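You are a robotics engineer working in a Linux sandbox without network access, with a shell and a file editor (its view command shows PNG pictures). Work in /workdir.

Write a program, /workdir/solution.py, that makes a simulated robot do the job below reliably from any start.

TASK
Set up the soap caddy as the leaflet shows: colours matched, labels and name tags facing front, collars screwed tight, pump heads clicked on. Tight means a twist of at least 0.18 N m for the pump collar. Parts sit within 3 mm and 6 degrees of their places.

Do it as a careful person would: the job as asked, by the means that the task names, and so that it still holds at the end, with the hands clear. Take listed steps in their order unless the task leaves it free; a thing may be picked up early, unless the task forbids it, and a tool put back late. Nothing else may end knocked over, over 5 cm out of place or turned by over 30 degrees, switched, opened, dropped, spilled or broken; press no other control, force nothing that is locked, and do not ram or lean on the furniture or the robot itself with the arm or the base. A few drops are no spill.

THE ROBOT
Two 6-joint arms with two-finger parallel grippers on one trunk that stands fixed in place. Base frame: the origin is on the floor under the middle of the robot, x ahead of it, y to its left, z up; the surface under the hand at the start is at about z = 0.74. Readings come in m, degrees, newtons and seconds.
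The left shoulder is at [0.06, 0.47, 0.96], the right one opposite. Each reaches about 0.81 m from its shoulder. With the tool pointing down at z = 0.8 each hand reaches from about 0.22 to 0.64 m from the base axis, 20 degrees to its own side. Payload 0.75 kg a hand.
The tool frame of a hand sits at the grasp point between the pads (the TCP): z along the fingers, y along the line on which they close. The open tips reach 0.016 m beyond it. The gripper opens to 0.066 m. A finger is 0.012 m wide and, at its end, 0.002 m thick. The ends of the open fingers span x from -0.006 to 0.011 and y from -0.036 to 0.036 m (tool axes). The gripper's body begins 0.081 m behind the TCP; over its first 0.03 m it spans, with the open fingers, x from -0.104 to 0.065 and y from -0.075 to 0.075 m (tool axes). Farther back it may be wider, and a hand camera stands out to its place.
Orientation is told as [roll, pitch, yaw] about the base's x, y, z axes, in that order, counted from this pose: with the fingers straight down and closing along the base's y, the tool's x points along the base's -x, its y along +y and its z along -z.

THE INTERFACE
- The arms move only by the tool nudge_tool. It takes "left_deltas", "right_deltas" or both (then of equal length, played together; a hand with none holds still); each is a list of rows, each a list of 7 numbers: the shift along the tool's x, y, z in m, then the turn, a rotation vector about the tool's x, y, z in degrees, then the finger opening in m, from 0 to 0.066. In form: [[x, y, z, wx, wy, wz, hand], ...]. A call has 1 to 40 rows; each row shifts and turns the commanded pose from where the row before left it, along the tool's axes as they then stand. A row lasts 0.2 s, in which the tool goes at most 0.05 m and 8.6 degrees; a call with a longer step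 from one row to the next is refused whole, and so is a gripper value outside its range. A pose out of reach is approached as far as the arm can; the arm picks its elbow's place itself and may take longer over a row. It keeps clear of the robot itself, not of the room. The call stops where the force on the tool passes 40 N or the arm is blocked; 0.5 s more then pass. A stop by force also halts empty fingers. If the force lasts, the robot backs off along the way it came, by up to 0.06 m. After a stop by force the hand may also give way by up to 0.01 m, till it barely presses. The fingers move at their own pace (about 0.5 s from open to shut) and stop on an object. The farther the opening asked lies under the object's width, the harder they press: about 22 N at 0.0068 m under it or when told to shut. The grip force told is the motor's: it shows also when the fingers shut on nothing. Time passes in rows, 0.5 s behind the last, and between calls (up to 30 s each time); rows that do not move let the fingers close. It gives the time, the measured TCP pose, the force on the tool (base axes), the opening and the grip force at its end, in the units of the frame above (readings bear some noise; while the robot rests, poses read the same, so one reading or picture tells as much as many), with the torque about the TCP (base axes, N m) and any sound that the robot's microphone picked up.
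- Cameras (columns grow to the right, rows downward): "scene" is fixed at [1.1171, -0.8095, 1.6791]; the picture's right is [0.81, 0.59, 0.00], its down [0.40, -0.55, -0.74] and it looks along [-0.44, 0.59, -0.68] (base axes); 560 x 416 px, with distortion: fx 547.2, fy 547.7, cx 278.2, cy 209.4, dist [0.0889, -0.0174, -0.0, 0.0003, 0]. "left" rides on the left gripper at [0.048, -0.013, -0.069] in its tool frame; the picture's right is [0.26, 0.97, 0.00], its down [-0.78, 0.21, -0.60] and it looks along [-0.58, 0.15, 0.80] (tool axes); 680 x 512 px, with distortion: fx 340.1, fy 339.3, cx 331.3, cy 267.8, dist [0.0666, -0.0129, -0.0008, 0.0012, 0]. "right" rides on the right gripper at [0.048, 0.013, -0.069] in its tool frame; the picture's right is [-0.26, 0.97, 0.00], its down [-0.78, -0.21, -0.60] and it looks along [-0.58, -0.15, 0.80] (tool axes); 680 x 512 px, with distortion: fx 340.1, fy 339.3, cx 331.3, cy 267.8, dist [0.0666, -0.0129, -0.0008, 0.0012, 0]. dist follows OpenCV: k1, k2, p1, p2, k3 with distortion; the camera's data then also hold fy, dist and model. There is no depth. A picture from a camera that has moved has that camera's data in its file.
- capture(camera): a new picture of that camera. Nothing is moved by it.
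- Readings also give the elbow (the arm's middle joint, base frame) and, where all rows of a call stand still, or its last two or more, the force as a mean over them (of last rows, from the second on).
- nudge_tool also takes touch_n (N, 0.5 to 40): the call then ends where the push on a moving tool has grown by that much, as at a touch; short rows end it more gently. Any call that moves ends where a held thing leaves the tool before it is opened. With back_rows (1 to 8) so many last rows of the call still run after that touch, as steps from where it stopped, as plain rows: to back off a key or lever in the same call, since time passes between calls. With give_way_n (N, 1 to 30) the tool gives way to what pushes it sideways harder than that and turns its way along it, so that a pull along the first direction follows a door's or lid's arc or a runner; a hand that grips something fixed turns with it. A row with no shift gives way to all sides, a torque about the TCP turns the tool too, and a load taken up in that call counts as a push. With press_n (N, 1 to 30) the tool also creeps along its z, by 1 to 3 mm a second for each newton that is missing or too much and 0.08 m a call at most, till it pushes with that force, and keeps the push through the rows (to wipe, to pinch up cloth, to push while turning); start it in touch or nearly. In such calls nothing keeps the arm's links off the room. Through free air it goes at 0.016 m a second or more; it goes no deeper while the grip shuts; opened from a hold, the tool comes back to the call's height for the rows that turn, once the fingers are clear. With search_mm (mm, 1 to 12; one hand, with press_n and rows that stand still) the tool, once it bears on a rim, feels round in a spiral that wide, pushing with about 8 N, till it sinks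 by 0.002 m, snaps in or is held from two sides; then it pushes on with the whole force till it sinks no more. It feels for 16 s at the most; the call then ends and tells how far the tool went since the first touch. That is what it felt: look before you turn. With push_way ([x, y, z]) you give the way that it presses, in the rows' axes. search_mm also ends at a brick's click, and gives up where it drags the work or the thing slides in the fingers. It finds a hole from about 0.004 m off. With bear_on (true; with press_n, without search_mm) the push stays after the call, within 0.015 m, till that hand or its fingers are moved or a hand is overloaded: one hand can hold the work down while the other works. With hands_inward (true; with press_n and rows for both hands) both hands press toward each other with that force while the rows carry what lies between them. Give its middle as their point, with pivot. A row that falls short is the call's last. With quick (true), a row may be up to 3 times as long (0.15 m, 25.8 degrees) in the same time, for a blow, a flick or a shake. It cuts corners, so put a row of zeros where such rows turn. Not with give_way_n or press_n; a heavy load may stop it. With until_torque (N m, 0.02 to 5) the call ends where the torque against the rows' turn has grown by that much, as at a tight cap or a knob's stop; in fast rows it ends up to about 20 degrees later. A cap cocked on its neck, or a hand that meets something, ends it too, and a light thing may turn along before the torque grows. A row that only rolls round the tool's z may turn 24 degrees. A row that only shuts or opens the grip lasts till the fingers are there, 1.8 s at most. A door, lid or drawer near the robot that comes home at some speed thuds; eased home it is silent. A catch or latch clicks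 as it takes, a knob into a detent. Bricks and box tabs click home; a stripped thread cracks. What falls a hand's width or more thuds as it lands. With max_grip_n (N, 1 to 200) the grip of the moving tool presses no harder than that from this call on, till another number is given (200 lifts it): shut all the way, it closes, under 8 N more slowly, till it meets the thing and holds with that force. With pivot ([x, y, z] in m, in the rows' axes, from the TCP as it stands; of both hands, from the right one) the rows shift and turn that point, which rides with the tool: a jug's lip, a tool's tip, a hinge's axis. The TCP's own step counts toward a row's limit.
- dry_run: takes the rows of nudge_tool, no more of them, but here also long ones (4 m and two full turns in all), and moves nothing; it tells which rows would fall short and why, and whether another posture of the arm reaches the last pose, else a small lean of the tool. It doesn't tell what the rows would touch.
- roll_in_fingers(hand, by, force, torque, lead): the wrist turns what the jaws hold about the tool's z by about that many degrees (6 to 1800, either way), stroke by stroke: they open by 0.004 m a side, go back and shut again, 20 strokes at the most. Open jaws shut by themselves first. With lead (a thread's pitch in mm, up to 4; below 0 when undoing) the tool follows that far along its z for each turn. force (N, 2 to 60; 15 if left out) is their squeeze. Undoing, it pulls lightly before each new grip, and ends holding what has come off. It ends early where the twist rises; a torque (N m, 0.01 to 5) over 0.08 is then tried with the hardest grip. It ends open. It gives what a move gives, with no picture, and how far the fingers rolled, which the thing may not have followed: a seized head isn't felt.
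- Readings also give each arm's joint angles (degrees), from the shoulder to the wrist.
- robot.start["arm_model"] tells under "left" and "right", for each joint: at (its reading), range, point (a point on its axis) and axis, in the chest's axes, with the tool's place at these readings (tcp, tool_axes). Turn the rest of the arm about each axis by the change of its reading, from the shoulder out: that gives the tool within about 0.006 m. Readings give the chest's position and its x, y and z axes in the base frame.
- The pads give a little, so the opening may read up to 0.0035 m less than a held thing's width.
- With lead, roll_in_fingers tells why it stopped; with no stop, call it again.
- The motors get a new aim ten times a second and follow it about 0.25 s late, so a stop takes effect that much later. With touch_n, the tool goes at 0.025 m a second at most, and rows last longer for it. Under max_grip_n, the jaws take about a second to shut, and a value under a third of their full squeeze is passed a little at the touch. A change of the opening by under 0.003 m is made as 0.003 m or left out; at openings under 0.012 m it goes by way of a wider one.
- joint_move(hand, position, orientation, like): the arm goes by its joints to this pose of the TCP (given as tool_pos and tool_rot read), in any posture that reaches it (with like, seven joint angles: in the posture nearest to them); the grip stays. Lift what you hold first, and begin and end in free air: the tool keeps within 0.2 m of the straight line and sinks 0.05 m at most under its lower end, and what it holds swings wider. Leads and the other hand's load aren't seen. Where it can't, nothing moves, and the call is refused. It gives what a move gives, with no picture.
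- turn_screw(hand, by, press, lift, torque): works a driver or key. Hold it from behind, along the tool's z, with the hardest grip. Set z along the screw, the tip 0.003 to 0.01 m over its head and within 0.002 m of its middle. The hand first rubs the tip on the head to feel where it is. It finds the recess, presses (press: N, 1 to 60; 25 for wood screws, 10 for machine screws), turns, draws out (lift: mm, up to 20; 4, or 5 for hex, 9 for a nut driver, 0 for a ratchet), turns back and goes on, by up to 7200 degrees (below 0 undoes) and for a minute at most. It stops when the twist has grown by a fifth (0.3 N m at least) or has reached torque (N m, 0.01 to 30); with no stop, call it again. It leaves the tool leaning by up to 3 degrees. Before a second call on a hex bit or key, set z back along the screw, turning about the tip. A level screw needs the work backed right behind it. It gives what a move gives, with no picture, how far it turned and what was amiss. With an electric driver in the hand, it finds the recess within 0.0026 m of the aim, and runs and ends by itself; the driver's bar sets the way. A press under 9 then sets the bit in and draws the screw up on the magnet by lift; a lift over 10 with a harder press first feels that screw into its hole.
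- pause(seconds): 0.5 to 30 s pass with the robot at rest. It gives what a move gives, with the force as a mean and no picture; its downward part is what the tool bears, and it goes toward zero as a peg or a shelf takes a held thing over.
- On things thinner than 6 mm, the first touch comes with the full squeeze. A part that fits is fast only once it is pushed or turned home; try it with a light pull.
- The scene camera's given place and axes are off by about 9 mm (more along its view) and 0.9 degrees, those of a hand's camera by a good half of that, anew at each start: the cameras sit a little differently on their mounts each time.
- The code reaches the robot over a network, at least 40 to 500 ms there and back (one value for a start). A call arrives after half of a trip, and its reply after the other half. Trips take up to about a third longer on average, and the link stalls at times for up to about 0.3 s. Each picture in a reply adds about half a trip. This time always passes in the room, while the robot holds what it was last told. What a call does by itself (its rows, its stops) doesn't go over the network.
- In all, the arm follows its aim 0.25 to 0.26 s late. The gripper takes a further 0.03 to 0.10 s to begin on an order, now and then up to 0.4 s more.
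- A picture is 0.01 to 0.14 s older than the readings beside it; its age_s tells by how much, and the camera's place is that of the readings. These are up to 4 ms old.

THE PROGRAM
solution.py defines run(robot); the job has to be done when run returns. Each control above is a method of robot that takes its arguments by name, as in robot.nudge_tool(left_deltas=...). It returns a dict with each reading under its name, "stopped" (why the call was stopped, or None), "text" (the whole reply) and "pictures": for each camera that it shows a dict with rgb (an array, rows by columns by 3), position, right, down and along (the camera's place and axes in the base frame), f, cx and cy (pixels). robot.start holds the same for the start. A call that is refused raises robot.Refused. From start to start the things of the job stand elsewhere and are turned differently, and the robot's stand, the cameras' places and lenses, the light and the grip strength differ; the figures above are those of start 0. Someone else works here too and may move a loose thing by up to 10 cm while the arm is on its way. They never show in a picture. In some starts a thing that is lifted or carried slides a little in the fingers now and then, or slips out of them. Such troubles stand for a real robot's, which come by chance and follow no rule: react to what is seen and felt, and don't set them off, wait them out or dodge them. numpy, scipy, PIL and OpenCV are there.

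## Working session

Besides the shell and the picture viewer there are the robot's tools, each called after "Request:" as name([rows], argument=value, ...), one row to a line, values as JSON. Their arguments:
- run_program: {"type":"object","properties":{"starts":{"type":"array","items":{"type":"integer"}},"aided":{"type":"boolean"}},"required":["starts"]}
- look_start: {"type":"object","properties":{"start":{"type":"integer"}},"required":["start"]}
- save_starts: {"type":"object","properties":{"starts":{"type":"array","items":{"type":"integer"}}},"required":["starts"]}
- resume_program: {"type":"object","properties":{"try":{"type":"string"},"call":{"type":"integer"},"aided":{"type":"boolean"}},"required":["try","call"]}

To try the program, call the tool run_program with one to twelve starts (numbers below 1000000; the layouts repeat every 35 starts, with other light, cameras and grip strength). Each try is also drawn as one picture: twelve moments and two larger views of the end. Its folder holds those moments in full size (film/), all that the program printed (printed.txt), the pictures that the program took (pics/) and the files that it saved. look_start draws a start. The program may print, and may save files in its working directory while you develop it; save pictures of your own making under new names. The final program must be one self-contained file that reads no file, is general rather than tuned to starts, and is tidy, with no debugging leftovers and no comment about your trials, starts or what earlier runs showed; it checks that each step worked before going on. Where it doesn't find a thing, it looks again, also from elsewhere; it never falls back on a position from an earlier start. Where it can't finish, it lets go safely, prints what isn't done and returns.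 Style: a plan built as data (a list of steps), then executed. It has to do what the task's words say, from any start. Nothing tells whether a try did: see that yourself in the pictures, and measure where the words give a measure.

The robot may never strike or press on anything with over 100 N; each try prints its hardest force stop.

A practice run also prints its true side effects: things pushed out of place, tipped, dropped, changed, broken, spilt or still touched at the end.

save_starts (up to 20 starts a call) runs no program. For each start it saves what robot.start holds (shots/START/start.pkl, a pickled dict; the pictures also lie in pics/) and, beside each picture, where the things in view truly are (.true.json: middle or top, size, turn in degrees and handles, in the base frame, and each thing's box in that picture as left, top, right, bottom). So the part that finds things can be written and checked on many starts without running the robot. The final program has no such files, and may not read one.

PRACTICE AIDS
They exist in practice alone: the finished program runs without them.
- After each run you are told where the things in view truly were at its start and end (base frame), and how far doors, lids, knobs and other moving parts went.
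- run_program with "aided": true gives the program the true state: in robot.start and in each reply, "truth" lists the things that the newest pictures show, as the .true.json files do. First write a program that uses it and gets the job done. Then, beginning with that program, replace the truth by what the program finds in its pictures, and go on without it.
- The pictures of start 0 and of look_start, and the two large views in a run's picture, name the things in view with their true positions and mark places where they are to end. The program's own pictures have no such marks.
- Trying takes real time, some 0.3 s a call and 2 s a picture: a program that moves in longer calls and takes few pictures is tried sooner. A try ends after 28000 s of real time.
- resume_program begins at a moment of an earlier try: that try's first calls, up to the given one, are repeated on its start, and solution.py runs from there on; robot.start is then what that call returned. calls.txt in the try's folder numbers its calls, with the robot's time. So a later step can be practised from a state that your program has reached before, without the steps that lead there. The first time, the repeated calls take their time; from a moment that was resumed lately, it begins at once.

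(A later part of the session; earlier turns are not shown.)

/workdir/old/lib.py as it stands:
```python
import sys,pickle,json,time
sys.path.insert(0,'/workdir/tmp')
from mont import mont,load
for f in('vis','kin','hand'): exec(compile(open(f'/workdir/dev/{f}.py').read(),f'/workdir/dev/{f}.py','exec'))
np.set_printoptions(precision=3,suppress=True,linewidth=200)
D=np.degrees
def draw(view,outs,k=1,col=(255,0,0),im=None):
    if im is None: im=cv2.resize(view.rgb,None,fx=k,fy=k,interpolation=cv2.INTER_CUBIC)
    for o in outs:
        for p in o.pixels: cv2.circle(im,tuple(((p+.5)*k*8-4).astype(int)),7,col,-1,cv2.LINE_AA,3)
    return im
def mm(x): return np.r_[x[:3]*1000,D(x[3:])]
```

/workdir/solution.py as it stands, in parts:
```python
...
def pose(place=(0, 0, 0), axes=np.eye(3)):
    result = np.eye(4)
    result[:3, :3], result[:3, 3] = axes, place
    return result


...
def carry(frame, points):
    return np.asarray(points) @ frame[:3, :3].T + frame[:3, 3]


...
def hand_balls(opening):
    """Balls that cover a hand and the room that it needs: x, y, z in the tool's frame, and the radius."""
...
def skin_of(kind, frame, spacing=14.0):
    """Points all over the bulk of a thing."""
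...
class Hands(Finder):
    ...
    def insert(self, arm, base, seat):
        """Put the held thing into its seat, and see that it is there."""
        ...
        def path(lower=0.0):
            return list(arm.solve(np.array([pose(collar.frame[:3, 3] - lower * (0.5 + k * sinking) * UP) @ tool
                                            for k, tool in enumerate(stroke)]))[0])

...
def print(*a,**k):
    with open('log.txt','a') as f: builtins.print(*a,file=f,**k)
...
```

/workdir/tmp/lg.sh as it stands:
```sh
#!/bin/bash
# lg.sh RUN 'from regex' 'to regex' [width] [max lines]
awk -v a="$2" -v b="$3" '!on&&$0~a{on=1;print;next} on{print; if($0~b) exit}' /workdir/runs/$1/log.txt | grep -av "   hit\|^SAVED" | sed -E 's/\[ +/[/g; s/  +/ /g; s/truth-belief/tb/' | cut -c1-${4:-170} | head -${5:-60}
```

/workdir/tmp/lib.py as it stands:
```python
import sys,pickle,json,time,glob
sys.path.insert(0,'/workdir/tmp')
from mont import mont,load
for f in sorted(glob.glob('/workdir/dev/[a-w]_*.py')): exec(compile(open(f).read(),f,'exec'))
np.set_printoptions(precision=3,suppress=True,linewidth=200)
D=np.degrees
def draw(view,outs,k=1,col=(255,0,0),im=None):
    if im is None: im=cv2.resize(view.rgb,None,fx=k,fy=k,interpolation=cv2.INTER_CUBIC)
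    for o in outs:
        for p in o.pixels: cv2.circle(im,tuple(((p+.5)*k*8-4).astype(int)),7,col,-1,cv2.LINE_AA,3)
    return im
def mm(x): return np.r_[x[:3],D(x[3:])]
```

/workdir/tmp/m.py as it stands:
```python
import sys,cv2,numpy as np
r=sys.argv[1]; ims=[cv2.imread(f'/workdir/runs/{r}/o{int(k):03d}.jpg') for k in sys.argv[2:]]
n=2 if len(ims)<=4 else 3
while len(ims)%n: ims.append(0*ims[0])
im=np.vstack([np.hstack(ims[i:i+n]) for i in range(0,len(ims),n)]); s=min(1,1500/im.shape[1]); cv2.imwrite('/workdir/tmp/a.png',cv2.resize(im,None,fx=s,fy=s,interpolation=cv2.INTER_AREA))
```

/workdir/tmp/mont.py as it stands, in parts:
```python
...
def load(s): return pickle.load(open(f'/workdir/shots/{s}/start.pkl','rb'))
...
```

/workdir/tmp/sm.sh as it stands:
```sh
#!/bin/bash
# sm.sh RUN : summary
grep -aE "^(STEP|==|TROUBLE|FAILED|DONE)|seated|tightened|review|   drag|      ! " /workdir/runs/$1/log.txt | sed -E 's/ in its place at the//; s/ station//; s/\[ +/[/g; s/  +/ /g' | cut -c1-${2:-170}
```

```bash
cd /workdir && tmp/lg.sh 048_start35 'STEP 21' 'STEP 24' 200 80; ls runs/048_start35 | grep -v "^o\|^s[0-9]"
```

```text
STEP 21 slide the purple lock clip on call 605 t 1341.0 cpu 180
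== purple clip right lean 30 az 180 down w21.8 cost 3.87 [-53.46 -0.03 132.05] passes 0
 look 180 sighted tool [0.11 -0.52 -0.61 0.09 0.07 -0.16] r 0.1s
 look 181 sighted tool [-0.1 0.01 0.11 0.01 0.05 -0.03] r 0.1s
 look 182 grasp tool [-0.28 -0.29 0.23 -0.02 0.12 -0.12] r 0.1s
 look 183 held [0.81, 0.75, 0.73] [-1.22 -0.17 0.22 1.11 0.34 1.41]
 look 184 held [0.8, 0.71, 0.74] [-1.36 -0.23 0.24 1.4 1.05 1.29]
 look 185 line_up tool [-0.14 -0.06 -0.07 -0.05 -0.02 -0.01] r pump:0.00 caddy:0.97 teal bottle:0.26 orange bottle:0.40 purple clip:0.76 1.0s
 own [26.2 0.56 1.05 -0.11 -0.37 -0.05] [-1.38 -0.22 0.37 1.39 1. 1.29] tb [-0.71 0.49 0.71]
 look 186 line_up tool [0.56 -1.14 0.42 -0.26 -0.07 0.2 ] l caddy:0.81 teal bottle:0.48 purple clip:0.88 0.3s
 obs [24.47 0.53 1.69 0.07 -0.36 -0.05] [-0.24 -0.21 -1.09 1.22 1. 1.38] tb [1. 0.44 0.11]
 slid [-4.16 1.03 0.73 0.1 -0.06 0.17] t=1382.8 F=[4.3 7.9 -0.3] M=[-0.12 0.13 -0.07] w=20.8/27.9
 look 187 held [0.81, 0.8, 0.74] [-0.5 -0.02 -0.53 0.92 0.51 1.14]
 home [-2.04 -0.51 0.36 0.37 -0.32 0.14] t=1384.4 F=[-2.2 -3.8 1.1] M=[0.09 -0.08 0.06] w=20.8/28.3
 look 188 sighted tool [-0.09 0.36 0.43 0.08 0.01 0.07] r caddy:0.95 orange bottle:0.38 0.6s
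 seated [-0.57 0.55 -0.01 0. 0. 0.63] tb [1.03 -0.77 -0.01] 632 
== purple clip left lean 36 az 179 down w21.8 cost 1.01 [-49.69 72.35 132. ] passes 0
 look 189 sighted tool [-0.08 0.5 -0.43 0.27 -0.09 -0.01] l teal bottle:0.48 orange bottle:0.37 0.5s
 look 190 sighted tool [0.07 0.23 -0.26 0.05 -0.03 0.06] l caddy:0.72 teal bottle:0.22 0.6s
 look 191 grasp tool [0.2 0.14 -0.03 0.03 -0.04 0.01] l caddy:0.65 teal bottle:0.26 purple bottle:0.49 0.6s
 look 192 held [0.73, 0.71, 0.72] [-2.81 -0.03 -0.11 -0.9 -0.13 -1.29]
 look 193 held [0.69, 0.64, 0.73] [-5.35 0.48 3.08 -2.17 1.98 -1.52]
 look 194 line_up tool [0.51 0.48 0.26 0.1 -0.12 0.08] l caddy:0.99 orange bottle:0.37 purple bottle:0.39 purple clip:0.83 0.4s
 own [26.39 -0. 0.93 0.49 -0.83 0.17] [-5.7 0.4 3.66 -2.57 1.2 -1.34] tb [-4.3 0.07 1.76]
 look 195 line_up tool [-0. 0.42 -0.3 -0.02 0.05 -0.17] r caddy:0.88 orange bottle:0.47 purple clip:1.00 0.3s
 obs [21.38 -0.06 2.52 0.13 -1.06 0.29] [-2.76 0.07 -0.66 -2.3 0.95 -1.55] tb [0.68 -0.01 0.14]
 slid [-4.96 1.04 2.72 -0.06 0.15 0.12] t=1434.0 F=[3. -6. -0.8] M=[0.09 0.09 0.08] w=21.1/28.1
 look 196 held [0.62, 0.75, 0.77] [-2.64 -0.04 -1.48 0.24 8.54 -1.41]
 home [-1.26 -0.91 1.94 -1.82 7.68 -1.82] t=1435.6 F=[-3.2 4.8 1.8] M=[-0.1 -0.05 -0.08] w=20.8/28.0
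 look 197 sighted tool [0.24 0.2 0.27 0.1 -0.1 -0.02] l caddy:0.99 orange bottle:0.34 purple bottle:0.29 0.5s
 seated [0.28 -0.1 -0.01 -0. 0. -1.5 ] tb [0.23 -0.67 -0.21] 659 
STEP 22 slide the orange lock clip on call 659 t 1441.1 cpu 190
== orange clip right lean 30 az 180 down w21.8 cost 0.72 [-52.89 0.33 132.1 ] passes 0
 look 198 sighted tool [-0.16 -0.5 -0.14 -0.01 0.1 -0.08] r 0.1s
 look 199 sighted tool [-0.12 0.21 -0.07 0.04 0.05 -0.02] r 0.1s
 look 200 grasp tool [-0.29 -0.26 -0.26 -0.03 0.14 -0.08] r 0.1s
 look 201 held [0.78, 0.78, 0.75] [-2.21 -0.07 -1.51 1.04 0.89 1.85]
 look 202 held [0.82, 0.77, 0.74] [-2.44 -0.11 -1.35 1.14 1.24 1.74]
 look 203 line_up tool [-0.13 -0.18 -0.37 -0.03 0.04 -0.07] r caddy:0.95 teal bottle:0.46 orange clip:0.87 0.3s
 own [25.7 -0.62 -0.64 0.01 0.23 -0.18] [-2.49 -0.1 -1.23 1.17 1.37 1.76] tb [-0.54 -0.3 0.45]
 look 204 line_up tool [0.45 -0.6 0.27 -0.16 -0.04 0.24] l caddy:0.76 orange clip:0.96 0.3s
 obs [24.44 -0.69 0.01 -0.02 0.1 -0.18] [-1.74 -0.11 -2.44 1.2 1.26 1.72] tb [0.59 -0.28 -0.19]
 slid [-6.26 -0.83 1.7 -0.28 0.02 -0.1 ] t=1480.5 F=[4.9 7.9 -0.9] M=[-0.1 0.08 -0.06] w=21.1/28.4
 look 205 held [0.71, 0.85, 0.82] [-1.89 0.04 -1.57 0.48 1.1 1.25]
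 home [-2.1 0.41 0.46 0.58 -0.21 0.5 ] t=1482.1 F=[-3. -5.6 1.4] M=[-0.06 0.01 -0.04] w=21.1/27.7
 look 206 sighted tool [0.02 0.07 -0.1 0.05 0. -0.03] r caddy:0.95 orange bottle:0.35 purple bottle:0.47 0.6s
 seated [4.01 0.81 0. -0. 0. 10.24] tb [1.24 -0.1 -0.14] 684 
STEP 23 slide the teal lock clip on call 684 t 1487.8 cpu 194
== teal clip right lean 12 az 180 down w21.8 cost 0.11 [-56.39 -71.69 132.11] passes 0
 look 207 sighted tool [-0.55 -0.23 -0.9 -0.05 0.14 -0. ] r 0.1s
 look 208 sighted tool [-0.46 -0.29 0.16 -0.07 0.13 -0.01] r 0.1s
 look 209 grasp tool [-0.29 -0.27 -0.07 -0.03 0.09 -0.04] r 0.1s
 look 210 held [0.75, 0.78, 0.73] [-2.49 -0.42 0.24 1.38 2.1 0.98]
 look 211 held [0.8, 0.77, 0.73] [-2.6 -0.55 0.62 1.91 1.56 0.68]
 look 212 line_up tool [-0.13 -0.06 -0.93 -0.07 0.02 0.06] r caddy:0.96 teal bottle:0.31 teal clip:0.78 0.4s
 own [26.35 0.73 0.35 0.23 -0.89 0.11] [-2.84 -0.64 1.09 2.11 0.85 0.57] tb [-1.83 0.02 2.36]
 look 213 line_up tool [0.54 0.28 -0.25 0.08 -0.16 0.11] l caddy:0.75 teal clip:0.82 0.3s
 obs [24. 0.65 2.19 1.02 -0.52 0.02] [-1. -0.59 -1.24 1.35 1.24 0.82] tb [0.19 0.12 -0.4 ]
 slid [-3.68 0.51 2.42 -0.01 0.15 -0.13] t=1520.5 F=[5.8 6.4 -0.3] M=[-0.09 0.09 -0.05] w=20.8/28.2
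 look 214 held [0.72, 0.78, 0.78] [-2.6 -0.21 0.96 -1.14 1.39 0.74]
 home [-0.12 0.63 -1.2 2.48 0.23 0.45] t=1522.0 F=[-2.9 -3.4 1.6] M=[-0.1 0.07 0.04] w=20.8/27.9
 look 215 sighted tool [0.18 0.03 0.19 0.05 -0.04 -0.08] r caddy:0.85 teal bottle:0.31 0.5s
 seated [0.1 0.68 -0. 0. 0. 0.25] tb [-0.15 -0.44 -0.12] 710 
STEP 24 put a head on the teal bottle call 710 t 1527.6 cpu 198
calls.txt
film
film.png
log.txt
looks.pkl
pics
printed.txt
solution.py
```

```bash
cd /workdir && python3 tmp/m.py 048_start52 177 178 179 181 184 196 && cat runs/048_start52/printed.txt | tail -30 | cut -c1-400
```

```text
(no output)
```

View /workdir/tmp/a.png

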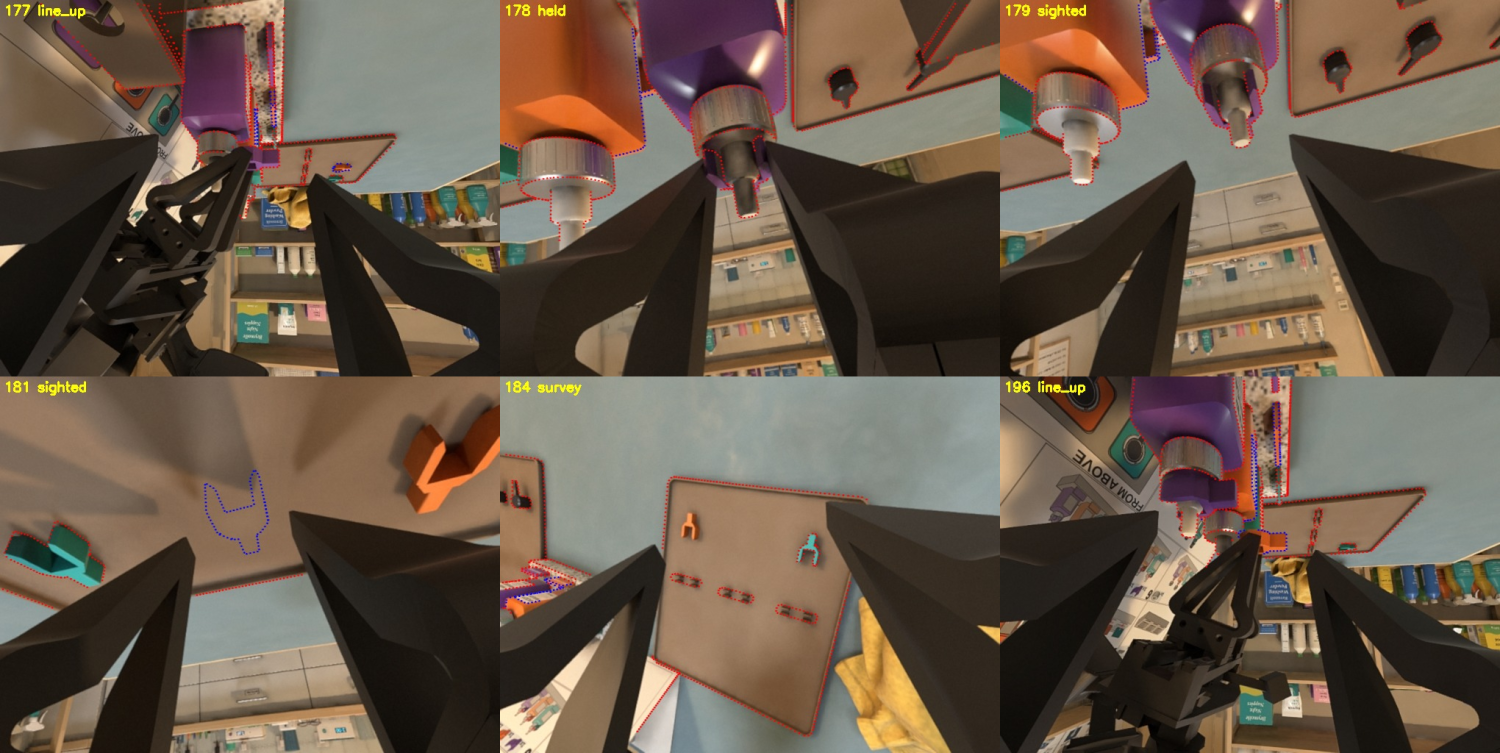

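```bash
cd /workdir && python3 tmp/m.py 048_start52 195 197 198 205 && ls runs/048_start52/film | head -20; sed -n 645,660p runs/048_start52/calls.txt | cut -c1-200; cat dev/d_kin.py
```

```text
00_0s.png
01_82s.png
02_148s.png
03_198s.png
04_251s.png
05_320s.png
06_471s.png
07_592s.png
08_736s.png
09_922s.png
10_1271s.png
11_1462s.png
645 1270.6 s nudge_tool
646 1270.7 s capture
647 1272.8 s nudge_tool
648 1274.7 s nudge_tool
649 1274.8 s capture
650 1275.2 s capture
651 1277.0 s nudge_tool
652 1278.7 s nudge_tool
653 1280.1 s nudge_tool
654 1280.2 s capture
655 1282.1 s joint_move
656 1283.1 s nudge_tool
657 1284.9 s nudge_tool
658 1284.9 s capture
659 1294.6 s nudge_tool
660 1294.7 s capture


# ---------------------------------------------------------------------- the arms' geometry

SIGN = {"right": 1, "left": -1}
UPPER_ARM, FOREARM, HAND = 305.94, 300.0, 199.7
ELBOW_BEND = np.radians(78.69)
JOINT_AXIS = (2, 1, 1, 0, 1, 0)
LIMITS = np.radians([[-110, -104, 2, -175, 0, -175], [110, 70, 150, 175, 126, 175]])
LONGEST_SPAN = 600.0
TOOL_DOWN = np.diag([-1.0, 1.0, -1.0])
TOOL_IN_LINK = pose((HAND, 0, 0), about("y", 90))


def chain(joints):
    """The frames of the six links and of the tool, from the shoulder, for one set of angles or many."""
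    angles = np.moveaxis(joints + np.array([0, -ELBOW_BEND, ELBOW_BEND - np.pi / 2, 0, 0, 0]), -1, 0)
    frames = [np.eye(4)]
    for angle, axis, length in zip(angles, JOINT_AXIS, (0, 0, UPPER_ARM, FOREARM, 0, 0)):
        link = np.tile(pose((length, 0, 0)), np.shape(angle) + (1, 1))
        a, b = (axis + 1) % 3, (axis + 2) % 3
        link[..., a, a] = link[..., b, b] = np.cos(angle)
        link[..., b, a], link[..., a, b] = np.sin(angle), -np.sin(angle)
        frames.append(frames[-1] @ link)
    return frames[1:] + [frames[-1] @ TOOL_IN_LINK]


def jacobian(frames):
    """How the joints shift the tool (rows 0-2) and turn it (rows 3-5)."""
    axes = np.array([frame[:3, axis] for frame, axis in zip(frames, JOINT_AXIS)])
    return np.c_[np.cross(axes, frames[6][:3, 3] - np.array([frame[:3, 3] for frame in frames[:6]])), axes].T


def joints_for(tools):
    """The joint angles for tool poses (from the shoulder), and the distances to the wrist that they ask for."""
    wrist = tools[..., :3, 3] - HAND * tools[..., :3, 2]
    span = np.linalg.norm(wrist, axis=-1)
    reach = np.clip(span, 100, UPPER_ARM + FOREARM - 1e-3)
    waist, slope = np.arctan2(wrist[..., 1], wrist[..., 0]), np.arcsin(wrist[..., 2] / span)
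    upper = slope + np.arccos((UPPER_ARM ** 2 + reach ** 2 - FOREARM ** 2) / (2 * UPPER_ARM * reach))
    lower = slope - np.arccos((FOREARM ** 2 + reach ** 2 - UPPER_ARM ** 2) / (2 * FOREARM * reach))
    along = np.stack([np.cos(waist) * np.cos(lower), np.sin(waist) * np.cos(lower), np.sin(lower)], -1)
    across = np.stack([-np.sin(waist), np.cos(waist), 0 * waist], -1)
    hand = np.stack([along, across, np.cross(along, across)], -2) @ tools[..., :3, :3] @ TOOL_IN_LINK[:3, :3].T
    shoulder = ELBOW_BEND - upper
    return np.stack([waist, shoulder, np.pi / 2 - shoulder - lower, np.arctan2(hand[..., 1, 0], -hand[..., 2, 0]),
                     np.arccos(np.clip(hand[..., 0, 0], -1, 1)), np.arctan2(hand[..., 0, 1], hand[..., 0, 2])],
                    -1), span


def strain(joints, span):
    """A cost that grows toward the joints' limits and the stretched arm, and is endless too near them."""
    room = np.degrees(np.minimum(joints - LIMITS[0], LIMITS[1] - joints)) / [8, 2.5, 5, 7, 10, 7]
    cost = (np.maximum(3 - room, 0) ** 2).sum(-1) / 4 + np.maximum(span - 565, 0) ** 2 / 1200
    return np.where((room.min(-1) > 1) & (span < LONGEST_SPAN), cost, np.inf)


def leaning(tilt, azimuth, camera_up):
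    """Tool axes with the wrist tilted away from the vertical, toward an azimuth (degrees)."""
    return about("z", azimuth - 180) @ about("y", -tilt) @ TOOL_DOWN @ about("z", 180 if camera_up else 0)


def shoulder_of(side):
    return pose((60, -470 * SIGN[side], 960))


def read_tool(side, reply):
    turn = Rotation.from_euler("xyz", reply[side + "_tool_rot"], degrees=True).as_matrix()
    return pose(1000 * np.array(reply[side + "_tool_pos"]), turn @ TOOL_DOWN)


def read_joints(side, reply):
    """Joint angles from a reply, sharpened by its finer reading of the tool's pose."""
    sign = SIGN[side]
    joints = np.radians(np.array(reply[side + "_joint angles"])[[0, 1, 3, 4, 5, 6]] * [sign, 1, 1, sign, 1, sign])
    frames = chain(joints)
    miss = step_between(frames[6], inverse(shoulder_of(side)) @ read_tool(side, reply))
    weight = np.repeat([0.012, 1.0], 3)
    rows = np.vstack([jacobian(frames) * weight[:, None], np.eye(6)])
    return joints + np.linalg.lstsq(rows, np.r_[miss * weight, np.zeros(6)], rcond=None)[0]


class Linkage(Body):
    """An arm's end in its shoulder's frame. What is estimated are the errors of the joints' readings:
    a constant, a sine and a cosine of the angle, and a slack that changes as the joint moves."""

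    SLACK = np.radians([0.03, 0.04, 0.06, 0.2, 0.25, 0.1])

    def __init__(self, belief, shoulder, joints):
        sigmas = np.r_[np.radians([1, 1, 1, 2.5, 2.5, 2.5] + [0.3] * 12), self.SLACK]
        self.joints, self.errors, self.belief, self.parent = joints, np.zeros(24), belief, shoulder
        self.update()
        belief.add(self, np.diag(sigmas ** 2))

    @staticmethod
    def terms(joints):
        return np.stack([np.ones_like(joints), np.sin(joints), np.cos(joints), np.ones_like(joints)], -2)

    def true_joints(self, joints):
        return joints + (self.terms(joints) * self.errors.reshape(4, 6)).sum(-2)

    def update(self):
        self.frames = chain(self.true_joints(self.joints))
        self.local = self.frames[6]

    def correct(self, step):
        self.errors = self.errors + step
        self.update()

    def own_rows(self):
        return (jacobian(self.frames)[:, None] * self.terms(self.joints)).reshape(6, 24)

    def moved_to(self, joints):
        memory = np.exp(-np.degrees(np.abs(joints - self.joints)) / 3 - 0.01)
        span = slice(self.span.stop - 6, self.span.stop)
        rows = np.zeros((6, len(self.belief.doubt)))
        rows[:, span] = np.diag(memory)
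        self.belief.rewrite(span, rows, np.diag((1 - memory ** 2) * self.SLACK ** 2))
        self.joints, self.errors = joints, self.errors * np.r_[np.ones(18), memory]
        self.update()


# ---------------------------------------------------------------------- the gripper and its camera

OPEN = 66.0
FINGERTIP = np.array([3.5, 0.0, 15.8])
BLADE = ((-60, 7.1, 33.6, -27.8, 24.1), (15.8, 0, 2.3, -1.4, 8.36))
KNUCKLE = ((-66, 7.9, 31, 0, 26), (-46, 5.8, 27, 0, 26), (-38, 5, 25, 0, 22.5), (-32, 4.4, 22, 0, 17))
PALM = Shape([box(-26, 20, -76, 76, -100, -66), box(-120, -20, -25, 25, -140, -92), box(20, 70, -25, 25, -110, -66),
              box(-32, 32, -32, 32, -240, -100)])


def fingers(opening, pieces=(BLADE, KNUCKLE)):
    """Both fingers in the tool's frame. A piece lists sections: z, inner and outer y, low and high x."""
    return Shape([[[(x, way * (opening / 2 + y), z)
                    for x, y in [(high, outer), (0.8 * low, outer), (low, inner), (high, inner)][::way]]
                   for z, inner, outer, low, high in piece] for piece in pieces for way in (1, -1)])


def hand_balls(opening):
    """Balls that cover a hand and the room that it needs: x, y, z in the tool's frame, and the radius."""
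    balls = [(x, y, -85, 16) for x in (-11, 4) for y in range(-60, 61, 20)]
    balls += [(55, 10, -79, 15), (55, -10, -79, 15), (35, 0, -100, 20), (-45, 0, -120, 22), (-70, 0, -125, 22),
              (-98, 0, -115, 28), (-5, 0, -112, 32), (0, 0, -145, 30), (0, 0, -175, 30)]
    for z in (14.5, 9, 3, -5, -15, -28, -43, -58):
        inner, outer, low, high = [np.interp(z, *np.array(BLADE)[:, [0, k]].T) for k in (1, 2, 3, 4)]
        radius = (outer - inner) / 2
        balls += [(x, way * (opening + inner + outer) / 2, z, radius) for way in (1, -1)
                  for x in np.linspace(low + 0.6 * radius, high - 0.6 * radius, 3)]
    balls = np.array(balls)
    balls[:, 3] += 1.0 + 0.04 * (FINGERTIP[2] - balls[:, 2])
    return balls


def fit_mount(view, stated, opening):
    """Where a hand's camera truly sits in the tool's frame, from the open fingers that it sees."""
    belief = Belief()
    blades = Body(belief, None, np.eye(4), spread(0, 0), fingers(opening, [BLADE]), -BRIGHT)
    knuckles = Body(belief, None, np.eye(4), spread(0, 0), fingers(opening, [KNUCKLE]))
    camera = Body(belief, None, stated, spread(4, 0.35))
    shot = Shot(view, camera, [(knuckles, 3.0)])
    outline = shot.outline(blades, spacing=9.0)
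    shifts = np.stack(np.meshgrid(*[np.arange(-12.0, 13)] * 3), -1).reshape(-1, 3)
    score = outline.scores(view.project(outline.seen - shifts[:, None]), 3.0) * (1 - 6e-4 * (shifts ** 2).sum(1))
    start = np.zeros(len(belief.doubt))
    start[camera.span][:3] = stated[:3, :3] @ shifts[score.argmax()]
    adjust(belief, shot, [blades], (8, 6, 4, 3, 2, 1.5, 1), start)
    return camera.frame, shot.outline(blades).match()
```

View /workdir/tmp/a.png

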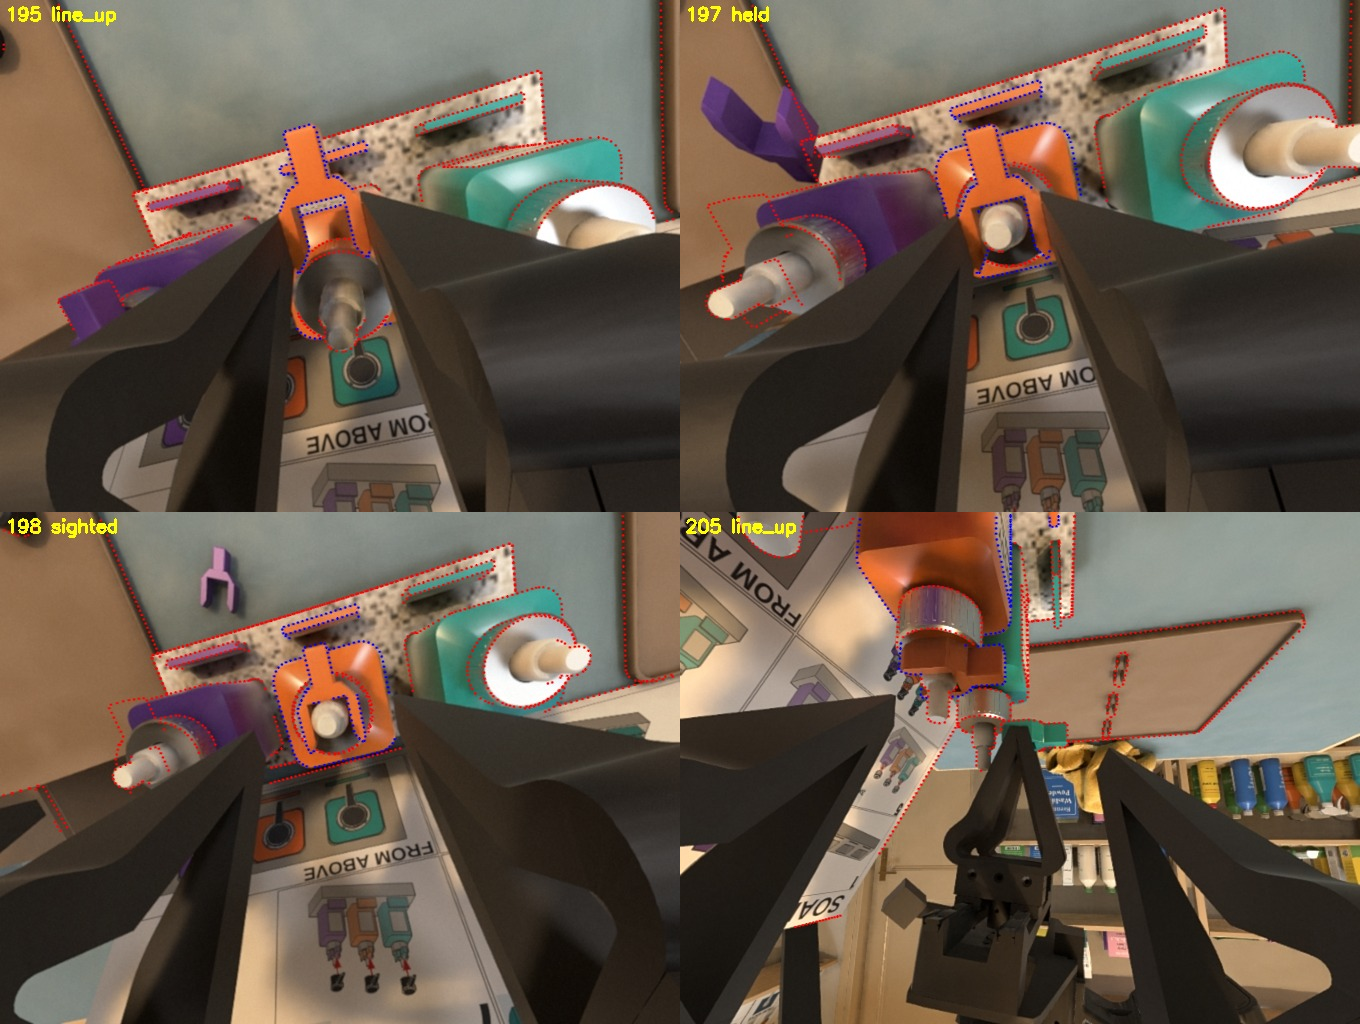

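```bash
cd /workdir && cat tmp/stub.py | head -40; cat > tmp/g1.py <<'E'
import sys,pickle; sys.path.insert(0,'/workdir')
from solution import *
import builtins; print=builtins.print
L=[];f=open('runs/048_start52/looks.pkl','rb')
while 1:
    try: L.append(pickle.load(f))
    except EOFError: break
L={l['n']:l for l in L}
R,Lf=L[195],L[196]
TR=R['cam']@R['tool']; TL=Lf['cam']@Lf['tool']
print(TR.round(2),TL.round(2),sep='\n')
th={(k,c):Lf['cam']@F for k,c,F,m,h in Lf['things'] if c}
print(th['clip','purple'][:3,3],th['clip','orange'][:3,3])
def balls(T,w):
    b=hand_balls(w); return np.c_[carry(T,b[:,:3]),b[:,3]]
for dx in (0,-10,-20,-30):
    a=balls(pose((dx,0,2))@TR,21); b=balls(TL,66)
    g=cdist(a[:,:3],b[:,:3])-a[:,3:]-b[:,3]; i,j=np.unravel_index(g.argmin(),g.shape); print(dx,g.min().round(1),hand_balls(21)[i],hand_balls(66)[j])
P=skin_of('clip',th['clip','purple'],3)
for nm,B in (('L',balls(TL,66)),('R',balls(pose((-30,0,2))@TR,21))):
    print(nm,(cdist(P,B[:,:3])-B[:,3]).min())
E
python3 tmp/g1.py
```

```text
from lib import *
def desc(leg,t):
    if leg.arm is None: return 'NONE'
    z=-(t.frame@leg.hold.tool)[:3,2]; return f"{leg.arm.side[0]}{D(np.arccos(min(z[2],1))):.0f}{'u' if leg.hold.tool[2,0]>0 else 'd'}:{leg.cost:.1f}"
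class Stub:
    def __init__(s,n): s.start=pickle.load(open(f'/workdir/shots/{n}/start.pkl','rb'))
def stub(n):
    tr=json.load(open(f'/workdir/shots/{n}/pics/000_scene.true.json'))['things']
    b=np.mean([t['centre'] for t in tr if t['name']=='square pump bottle'],0)*1000; p=np.mean([t['centre'] for t in tr if t['name']=='dip tube pump'],0)*1000
    d=p-b; yaw=np.arctan2(d[1],d[0])-np.arctan2(580,-22); o=b+spin([0,0,yaw])@[40,290,0]; o[2]=740; K=pose(o,spin([0,0,yaw]))
    cell=Job(Stub(n),K); cell.K=K
    def put(t,T): t.put(None,T,spread(0,0)); t.lost=False
    put(cell.all('caddy')[0],upright(30,0,0))
    for i,(k,yw,hy) in enumerate(zip((-1,0,1),(4,8,-6),(15,-10,0))):
        for kind,x,cols,a in(('bottle',-40,('purple','teal','orange'),yw),('tag',55,('orange','purple','teal'),0),('clip',130.3,('teal','orange','purple'),0)):
            put(cell.all(kind,cols[i])[0],upright(x,-290+k*85,4,a))
        put(cell.all('holder')[i],upright(55,-290+k*85,4)); put(cell.all('collar')[i],upright(35,290+k*85,4)); put(cell.all('head')[i],upright(115,290+k*85,4,hy))
    for kind,name,mid in(('collar','pump collar',0),('head','press-on pump head',13.3)):
        for t,u in zip(cell.all(kind),[u for u in tr if u['name']==name]):
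            c=carry(inverse(K),1000*np.array(u['centre'])); a=u['yaw']-90-D(yaw); near=min(cell.all(kind),key=lambda t:size(t.frame[:2,3]-c[:2])); put(near,upright(c[0],c[1],4,a)@pose((-mid,0,0)))
    cell.belief.doubt*=1e-4
    return cell
[[  0.94  -0.05   0.35 -31.44]
 [ -0.04  -1.    -0.05  32.19]
 [  0.35   0.03  -0.94 148.4 ]
 [  0.     0.     0.     1.  ]]
[[  0.39   0.91  -0.12 -18.05]
 [  0.68  -0.37  -0.64 127.52]
 [ -0.62   0.17  -0.76 184.11]
 [  0.     0.     0.     1.  ]]
[-47.22 105.66 132.07] [-23.62  31.81 131.34]
0 29.1 [-11.   -60.   -85.    21.03] [-11.77 -45.24 -28.    10.89]
-10 31.1 [  4.   -60.   -85.    21.03] [-11.77 -45.24 -28.    10.89]
-20 32.4 [  4.   -60.   -85.    21.03] [-11.77 -45.24 -28.    10.89]
-30 35.3 [  4.   -60.   -85.    21.03] [-11.77 -45.24 -28.    10.89]
L 24.617253076618177
R 39.15147637877482
```

View /workdir/runs/048_start52/film/10_1271s.png

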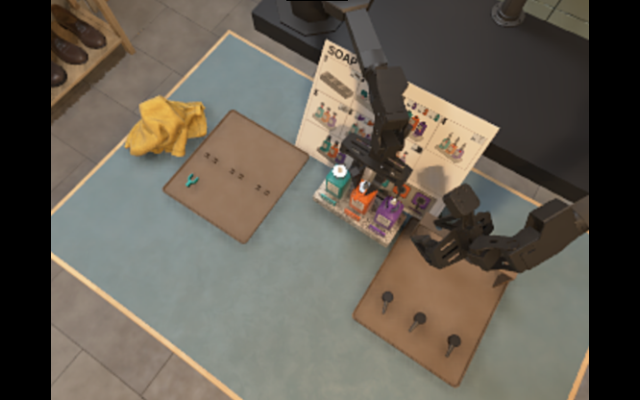

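```bash
cd /workdir && python3 tmp/m.py 048_start65 34 35 36 37 38 39 && tmp/lg.sh 048_start65 'STEP 5' 'FAILED' 200 50
```

```text
STEP 5 put the purple name tag into its slot call 67 t 208.9 cpu 128
== purple tag right lean 24 az 270 down w4.2 cost 3.72 [-7.07 32.57 20. ] passes 3
 look 29 sighted tool [1.44 -0.5 0.35 -0.26 -0.43 0.01] r 0.2s
 look 30 sighted tool [0.12 -0.03 0.12 -0.07 -0.02 0.08] r 0.1s
 look 31 grasp tool [0.18 -0.2 0.09 -0.06 -0.04 0.01] r head:0.49 0.1s
 look 32 held [0.95, 0.94, 0.91] [-1.14 -0.34 0.53 0.46 -1.6 -0.19]
 look 33 held [0.97, 0.93, 0.87] [-1.08 -0.35 0.84 0.38 -1.5 -0.33]
 look 34 sighted tool [0.88 0.28 -0.89 0.1 -0.22 0.17] l purple tag:0.78 0.1s
 look 35 sighted tool [0.58 -0.37 0.75 -0.1 -0.06 0.1 ] l purple tag:0.77 0.0s
 look 36 grasp tool [-0.32 -0.15 -0.61 0.15 -0.1 -0.11] l purple tag:0.78 0.0s
 passed t=251.7 F=[3. 2.9 -1.2] M=[-0.11 0.03 0. ] w=2.7/26.7 t=251.7 F=[-2.5 1.9 2.5] M=[0.1 -0.03 -0.09] w=2.7/26.7
 look 37 held [0.65, 0.66, 0.79] [-1.26 2.18 22.26 0.54 -3. 1.23]
 look 38 held [0.77, 0.75, 0.73] [-2.49 2.68 26.48 1.26 0.12 0.95]
 look 39 sighted tool [-0.17 0.58 -0.88 -0. 0.17 -0.05] r caddy:0.88 purple tag:0.32 0.1s
TROUBLE put the purple name tag into its slot : the purple tag is not where it was 94
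== purple tag left lean 91 az 101 down w4.2 cost 3.50 [-6.98 32.06 19.97] passes 2
 look 40 held [0.87, 0.87, 0.82] [-2.1 2.88 25.81 1.36 0.44 1.45]
 look 41 sighted tool [0.31 0.87 -0.01 0.12 -0.14 0.02] r caddy:0.90 purple tag:0.35 0.1s
TROUBLE put the purple name tag into its slot : the purple tag is not where it was 100
== purple tag left lean 87 az 101 down w4.2 cost 3.50 [-6.96 31.89 19.99] passes 2
 look 42 held [0.91, 0.89, 0.85] [-2.18 2.93 25.84 1.46 0.19 1.64]
 look 43 sighted tool [-0.44 0.1 -0.69 -0.06 0.17 -0.02] r caddy:0.89 purple tag:0.29 0.1s
TROUBLE put the purple name tag into its slot : the purple tag is not where it was 106
== purple tag left lean 87 az 101 down w4.2 cost 3.50 [-6.92 31.78 20. ] passes 2
 look 44 held [0.89, 0.85, 0.82] [-2.29 2.95 25.94 1.48 0.32 1.65]
 look 45 sighted tool [0.14 0.12 -0.46 -0.02 0.01 -0.07] r caddy:0.87 purple tag:0.31 0.1s
TROUBLE put the purple name tag into its slot : the purple tag is not where it was 112
FAILED put the purple name tag into its slot the purple tag is not where it was
```

View /workdir/tmp/a.png

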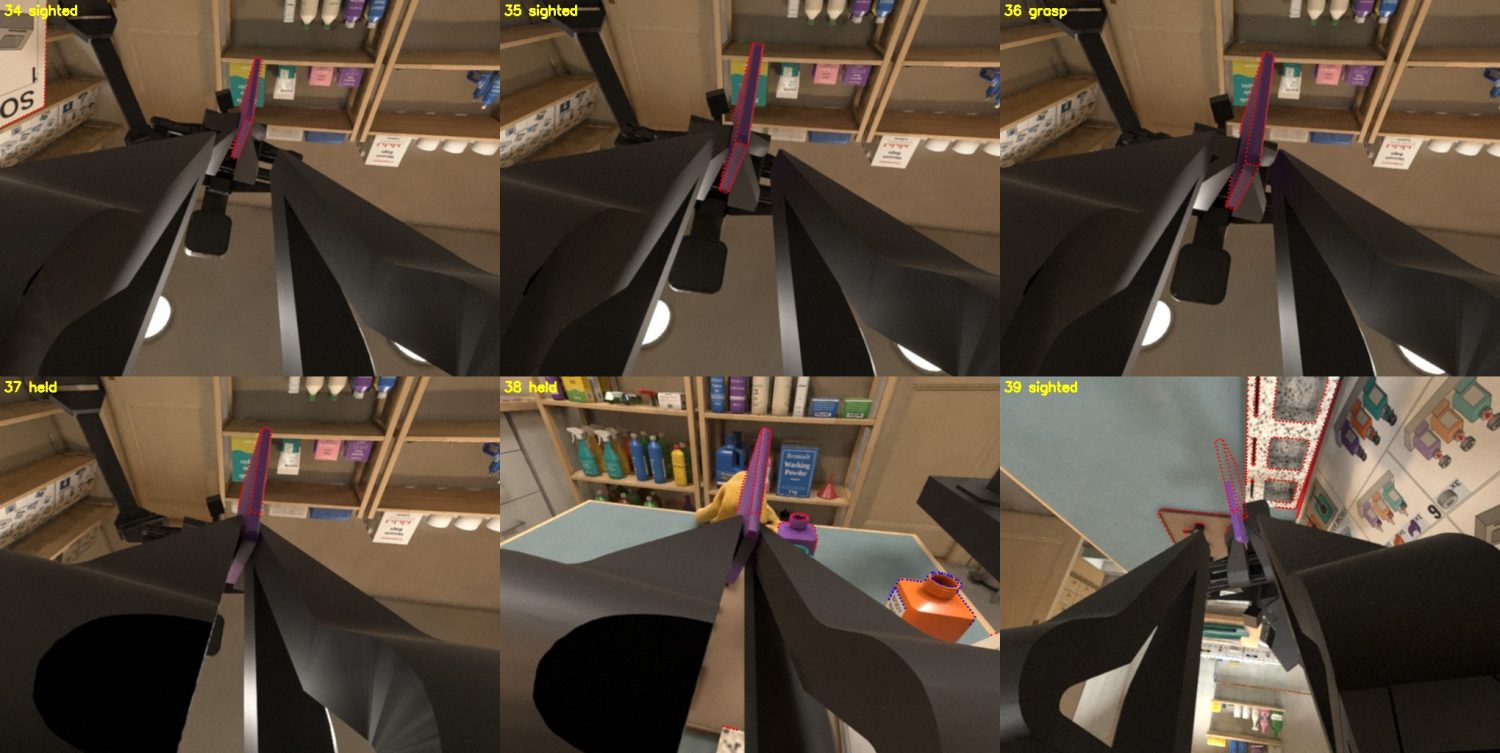

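```bash
cd /workdir && tmp/sm.sh 048_start68 150 | grep -v seated | head -90; grep -a "spots\|caddy miss" runs/048_start68/log.txt; cat tmp/dry7.py
```

```text
STEP 0 find the parts call 0 t 0.0 cpu 1
STEP 1 clear the way to the teal tag call 20 t 93.3 cpu 87
== orange bottle right lean 6 az 265 up w23.4 cost 0.03 [-170. -280. 0.] passes 0
STEP 2 clear the way to the orange tag call 39 t 133.5 cpu 89
STEP 3 clear the way to the purple tag call 39 t 133.5 cpu 89
STEP 4 draw the caddy within reach for the tags call 39 t 133.5 cpu 89
 drag left lean 48 az 108 down w0.0 cost 1.40 [0. 0. 34.] [-6.65 -0. 0. ] [-29.02 -7.33 0. ] predicted [43.53 12.58 0. 0. 0. 2.54]
 drag right lean 42 az 242 down w0.0 cost 1.02 [0. 0. 34.] [-8.24 -0. 0. ] [-43.91 -12.76 0. ] predicted [31.62 -3.77 0. 0. 0. -13.49]
 drag left lean 18 az 156 down w0.0 cost 0.14 [0. 7. 34.] [-11.24 -20.1 0. ] [-33.41 -16.44 0. ] predicted [17.5 6.72 0. 0. 0. 6.28]
 drag right lean 18 az 220 down w0.0 cost 0.19 [0. -7. 34.] [-10.46 -0. 0. ] [-17.87 -2.06 0. ] predicted [6.34 -2.94 0. 0. 0. -4.99]
 drag left lean 12 az 137 down w0.0 cost 0.05 [0. 7. 34.] [-11.23 -0. 0. ] [-12.27 -3.18 0. ] predicted [2.94 1.26 0. 0. 0. 2.28]
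STEP 5 put the purple name tag into its slot call 100 t 266.2 cpu 119
== purple tag right lean 30 az 271 down w4.2 cost 4.34 [-4.12 55.17 19.99] passes 3
STEP 6 put the orange name tag into its slot call 166 t 390.1 cpu 125
 drag left lean 18 az 135 down w0.0 cost 0.12 [0. -7. 34.] [-0. 17.46 0. ] [-4.28 40.43 0. ] predicted [1.38 -13.48 0. 0. 0. -0.02]
== orange tag right lean 12 az 271 up w4.2 cost 4.36 [-7.24 12.29 20.01] passes 3
STEP 7 put the teal name tag into its slot call 245 t 536.6 cpu 133
== teal tag right lean 24 az 180 up w44.0 cost 4.49 [-8.85 -59.99 19.95] passes 2
STEP 8 draw the caddy within reach for the rest call 298 t 654.3 cpu 139
STEP 9 stand the purple bottle in its pocket call 298 t 654.3 cpu 154
== purple bottle right lean 30 az 274 up w23.4 cost 3.48 [-53.73 -59.34 7.86] passes 0
== purple bottle left lean 36 az 119 down w23.4 cost 0.74 [-50.81 84.95 7.95] passes 0
STEP 10 stand the orange bottle in its pocket call 350 t 763.6 cpu 161
== orange bottle right lean 42 az 256 up w23.4 cost 1.03 [-52.09 13.03 7.86] passes 0
STEP 11 stand the teal bottle in its pocket call 376 t 813.1 cpu 165
== teal bottle right lean 24 az 233 down w23.4 cost 0.38 [-53.94 -58.92 7.94] passes 0
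STEP 12 put a pump into the teal bottle call 401 t 858.0 cpu 169
== pump left lean 42 az 76 down w13.2 cost 1.11 [-53.9 -59.47 15.53] passes 0
STEP 13 put a pump into the orange bottle call 425 t 899.3 cpu 173
== pump left lean 31 az 74 down w13.2 cost 0.63 [-51.91 13.43 15.49] passes 0
STEP 14 put a pump into the purple bottle call 448 t 935.9 cpu 177
== pump left lean 18 az 254 up w13.2 cost 0.34 [-50.38 84.41 15.69] passes 0
STEP 15 put a collar on the teal bottle call 471 t 976.4 cpu 180
== collar left lean 30 az 75 down w31.0 cost 2.22 [-53.64 -59.42 123.81] passes 0
STEP 16 screw the teal bottle's collar tight call 497 t 1020.4 cpu 184
 tightened True -8 [-0.06 -0.02 -0.02 -0. 0.03 0.03 0. -0.06 0.01 0.01 0. 0.05 -0.03 0.01 -0.02 0.01 -0.03 0.06 0.06 0.1 -0.05 0.06 0.24 0.43] [-0.15 
STEP 17 put a collar on the orange bottle call 571 t 1175.7 cpu 188
== collar left lean 24 az 75 down w31.0 cost 0.36 [-51.74 13.47 124.12] passes 0
STEP 18 screw the orange bottle's collar tight call 597 t 1218.2 cpu 192
 tightened True -11 [0.02 -0.04 0. 0.08 0.01 0.08 -0. -0.01 -0.02 -0.05 -0.03 -0.1 -0.03 -0.04 -0.01 0.05 -0.01 0.12 0.15 0.2 0.16 0.01 -0.04 0.16 0.3
STEP 19 put a collar on the purple bottle call 667 t 1373.3 cpu 199
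== collar left lean 12 az 75 up w31.0 cost 0.09 [-50.35 84.72 124.31] passes 0
STEP 20 screw the purple bottle's collar tight call 693 t 1422.2 cpu 203
 tightened True -9 [0. 0.07 0.06 -0.01 0.08 0.05 0.05 0.04 0.05 0.04 0.02 0.03 0.01 0.07 0.16 0.25 0.24 0.16 0.04 0.01 0.31] [-0.24 0. 107.83 -0. 0.09
STEP 21 slide the purple lock clip on call 750 t 1568.8 cpu 206
TROUBLE slide the purple lock clip on : the purple clip cannot be brought to its place 750
TROUBLE slide the purple lock clip on : the purple clip cannot be brought to its place 754
TROUBLE slide the purple lock clip on : the purple clip cannot be brought to its place 756
TROUBLE slide the purple lock clip on : the purple clip cannot be brought to its place 758
FAILED slide the purple lock clip on the purple clip cannot be brought to its place
   spots [119.02  17.16  26.05  17.45 112.05 219.17 235.94 115.36 332.64]
   caddy miss [-72.55 -18.35   0.04  -0.02   0.03  -0.02] 342.6
   caddy miss [-57.68 -17.91   0.    -0.     0.01  -0.55] 342.4
   caddy miss [-39.37 -10.4    0.     0.     0.01   8.95] 236.0
   caddy miss [-16.17  -3.23   0.02   0.01   0.02  -1.29] 122.9
   caddy miss [-8.71 -0.97  0.01  0.01  0.02  2.88] 121.7
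   caddy miss [-3.69 -1.22  0.02  0.    0.01  0.07] 17.4
   spots [100.     5.26   4.43   4.2    4.07 100.   100.     5.66 100.  ]
   caddy miss [-5.53 53.92  0.19  0.01  0.06  0.07] 100.0
   caddy miss [-0.68 23.92  0.    0.    0.02  1.3 ] 4.4
   spots [127.44 126.82 128.73  38.93  39.22 139.5  313.47  57.62 514.58]
   caddy miss [-0.77  5.56  0.09 -0.05 -0.05  1.2 ] 39.0
from stub import *
import builtins
def plan(cell,carries):
    out=[]
    for kind,c in carries:
        th,goals=cell.part_for(kind,c),cell.places(kind,c); leg=cell.first_leg(th,goals)
        out.append(desc(leg,th)+(f'P{len(leg.passes)}' if leg.passes else '')+(('*' if leg.site.base is None else '+') if leg.arm and not any(leg.site is g for g in goals) else ''))
        if leg.passes:
            a=leg.arm; a.held,a.hold=th,leg.hold; th.put(a.tool,inverse(leg.hold.tool),spread(0,0))
            for h in leg.passes:
                q=plan_meeting(a,cell.room(),h); out[-1]+='!' if q is None else '.'
                a.held=None; a=a.other; a.held,a.hold=th,h; th.put(a.tool,inverse(h.tool),spread(0,0))
            a.held=None
        th.put(goals[0].base,goals[0].seat.copy(),spread(0,0))
    return ' '.join(out)
for n in map(int,sys.argv[1].split(',')):
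    cell=stub(n); t0=time.time(); moved=[]
    def bring(b,goals):
        leg=cell.first_leg(b,goals); b.local=leg.site.frame; moved.append((str(b),leg.site.frame[:2,3],desc(leg,b)))
    cell.bring=bring
    for c in COLOURS: cell.clear_way(c)
    costs=[cell.rehearse(CARRIES['tag'],s,AFTER_TAGS) for s in CADDY_SPOTS]; cell.caddy.local=CADDY_SPOTS[np.argmin(costs)]
    print(n,cell.K[:2,3].round(),moved,np.round(costs,1),cell.caddy.local[:2,3],plan(cell,CARRIES['tag']))
    costs=[cell.rehearse(AFTER_TAGS,s,()) for s in CADDY_SPOTS]; cell.caddy.local=CADDY_SPOTS[np.argmin(costs)]
    print('    ',np.round(costs),cell.caddy.local[:2,3],plan(cell,AFTER_TAGS),round(time.time()-t0))
```

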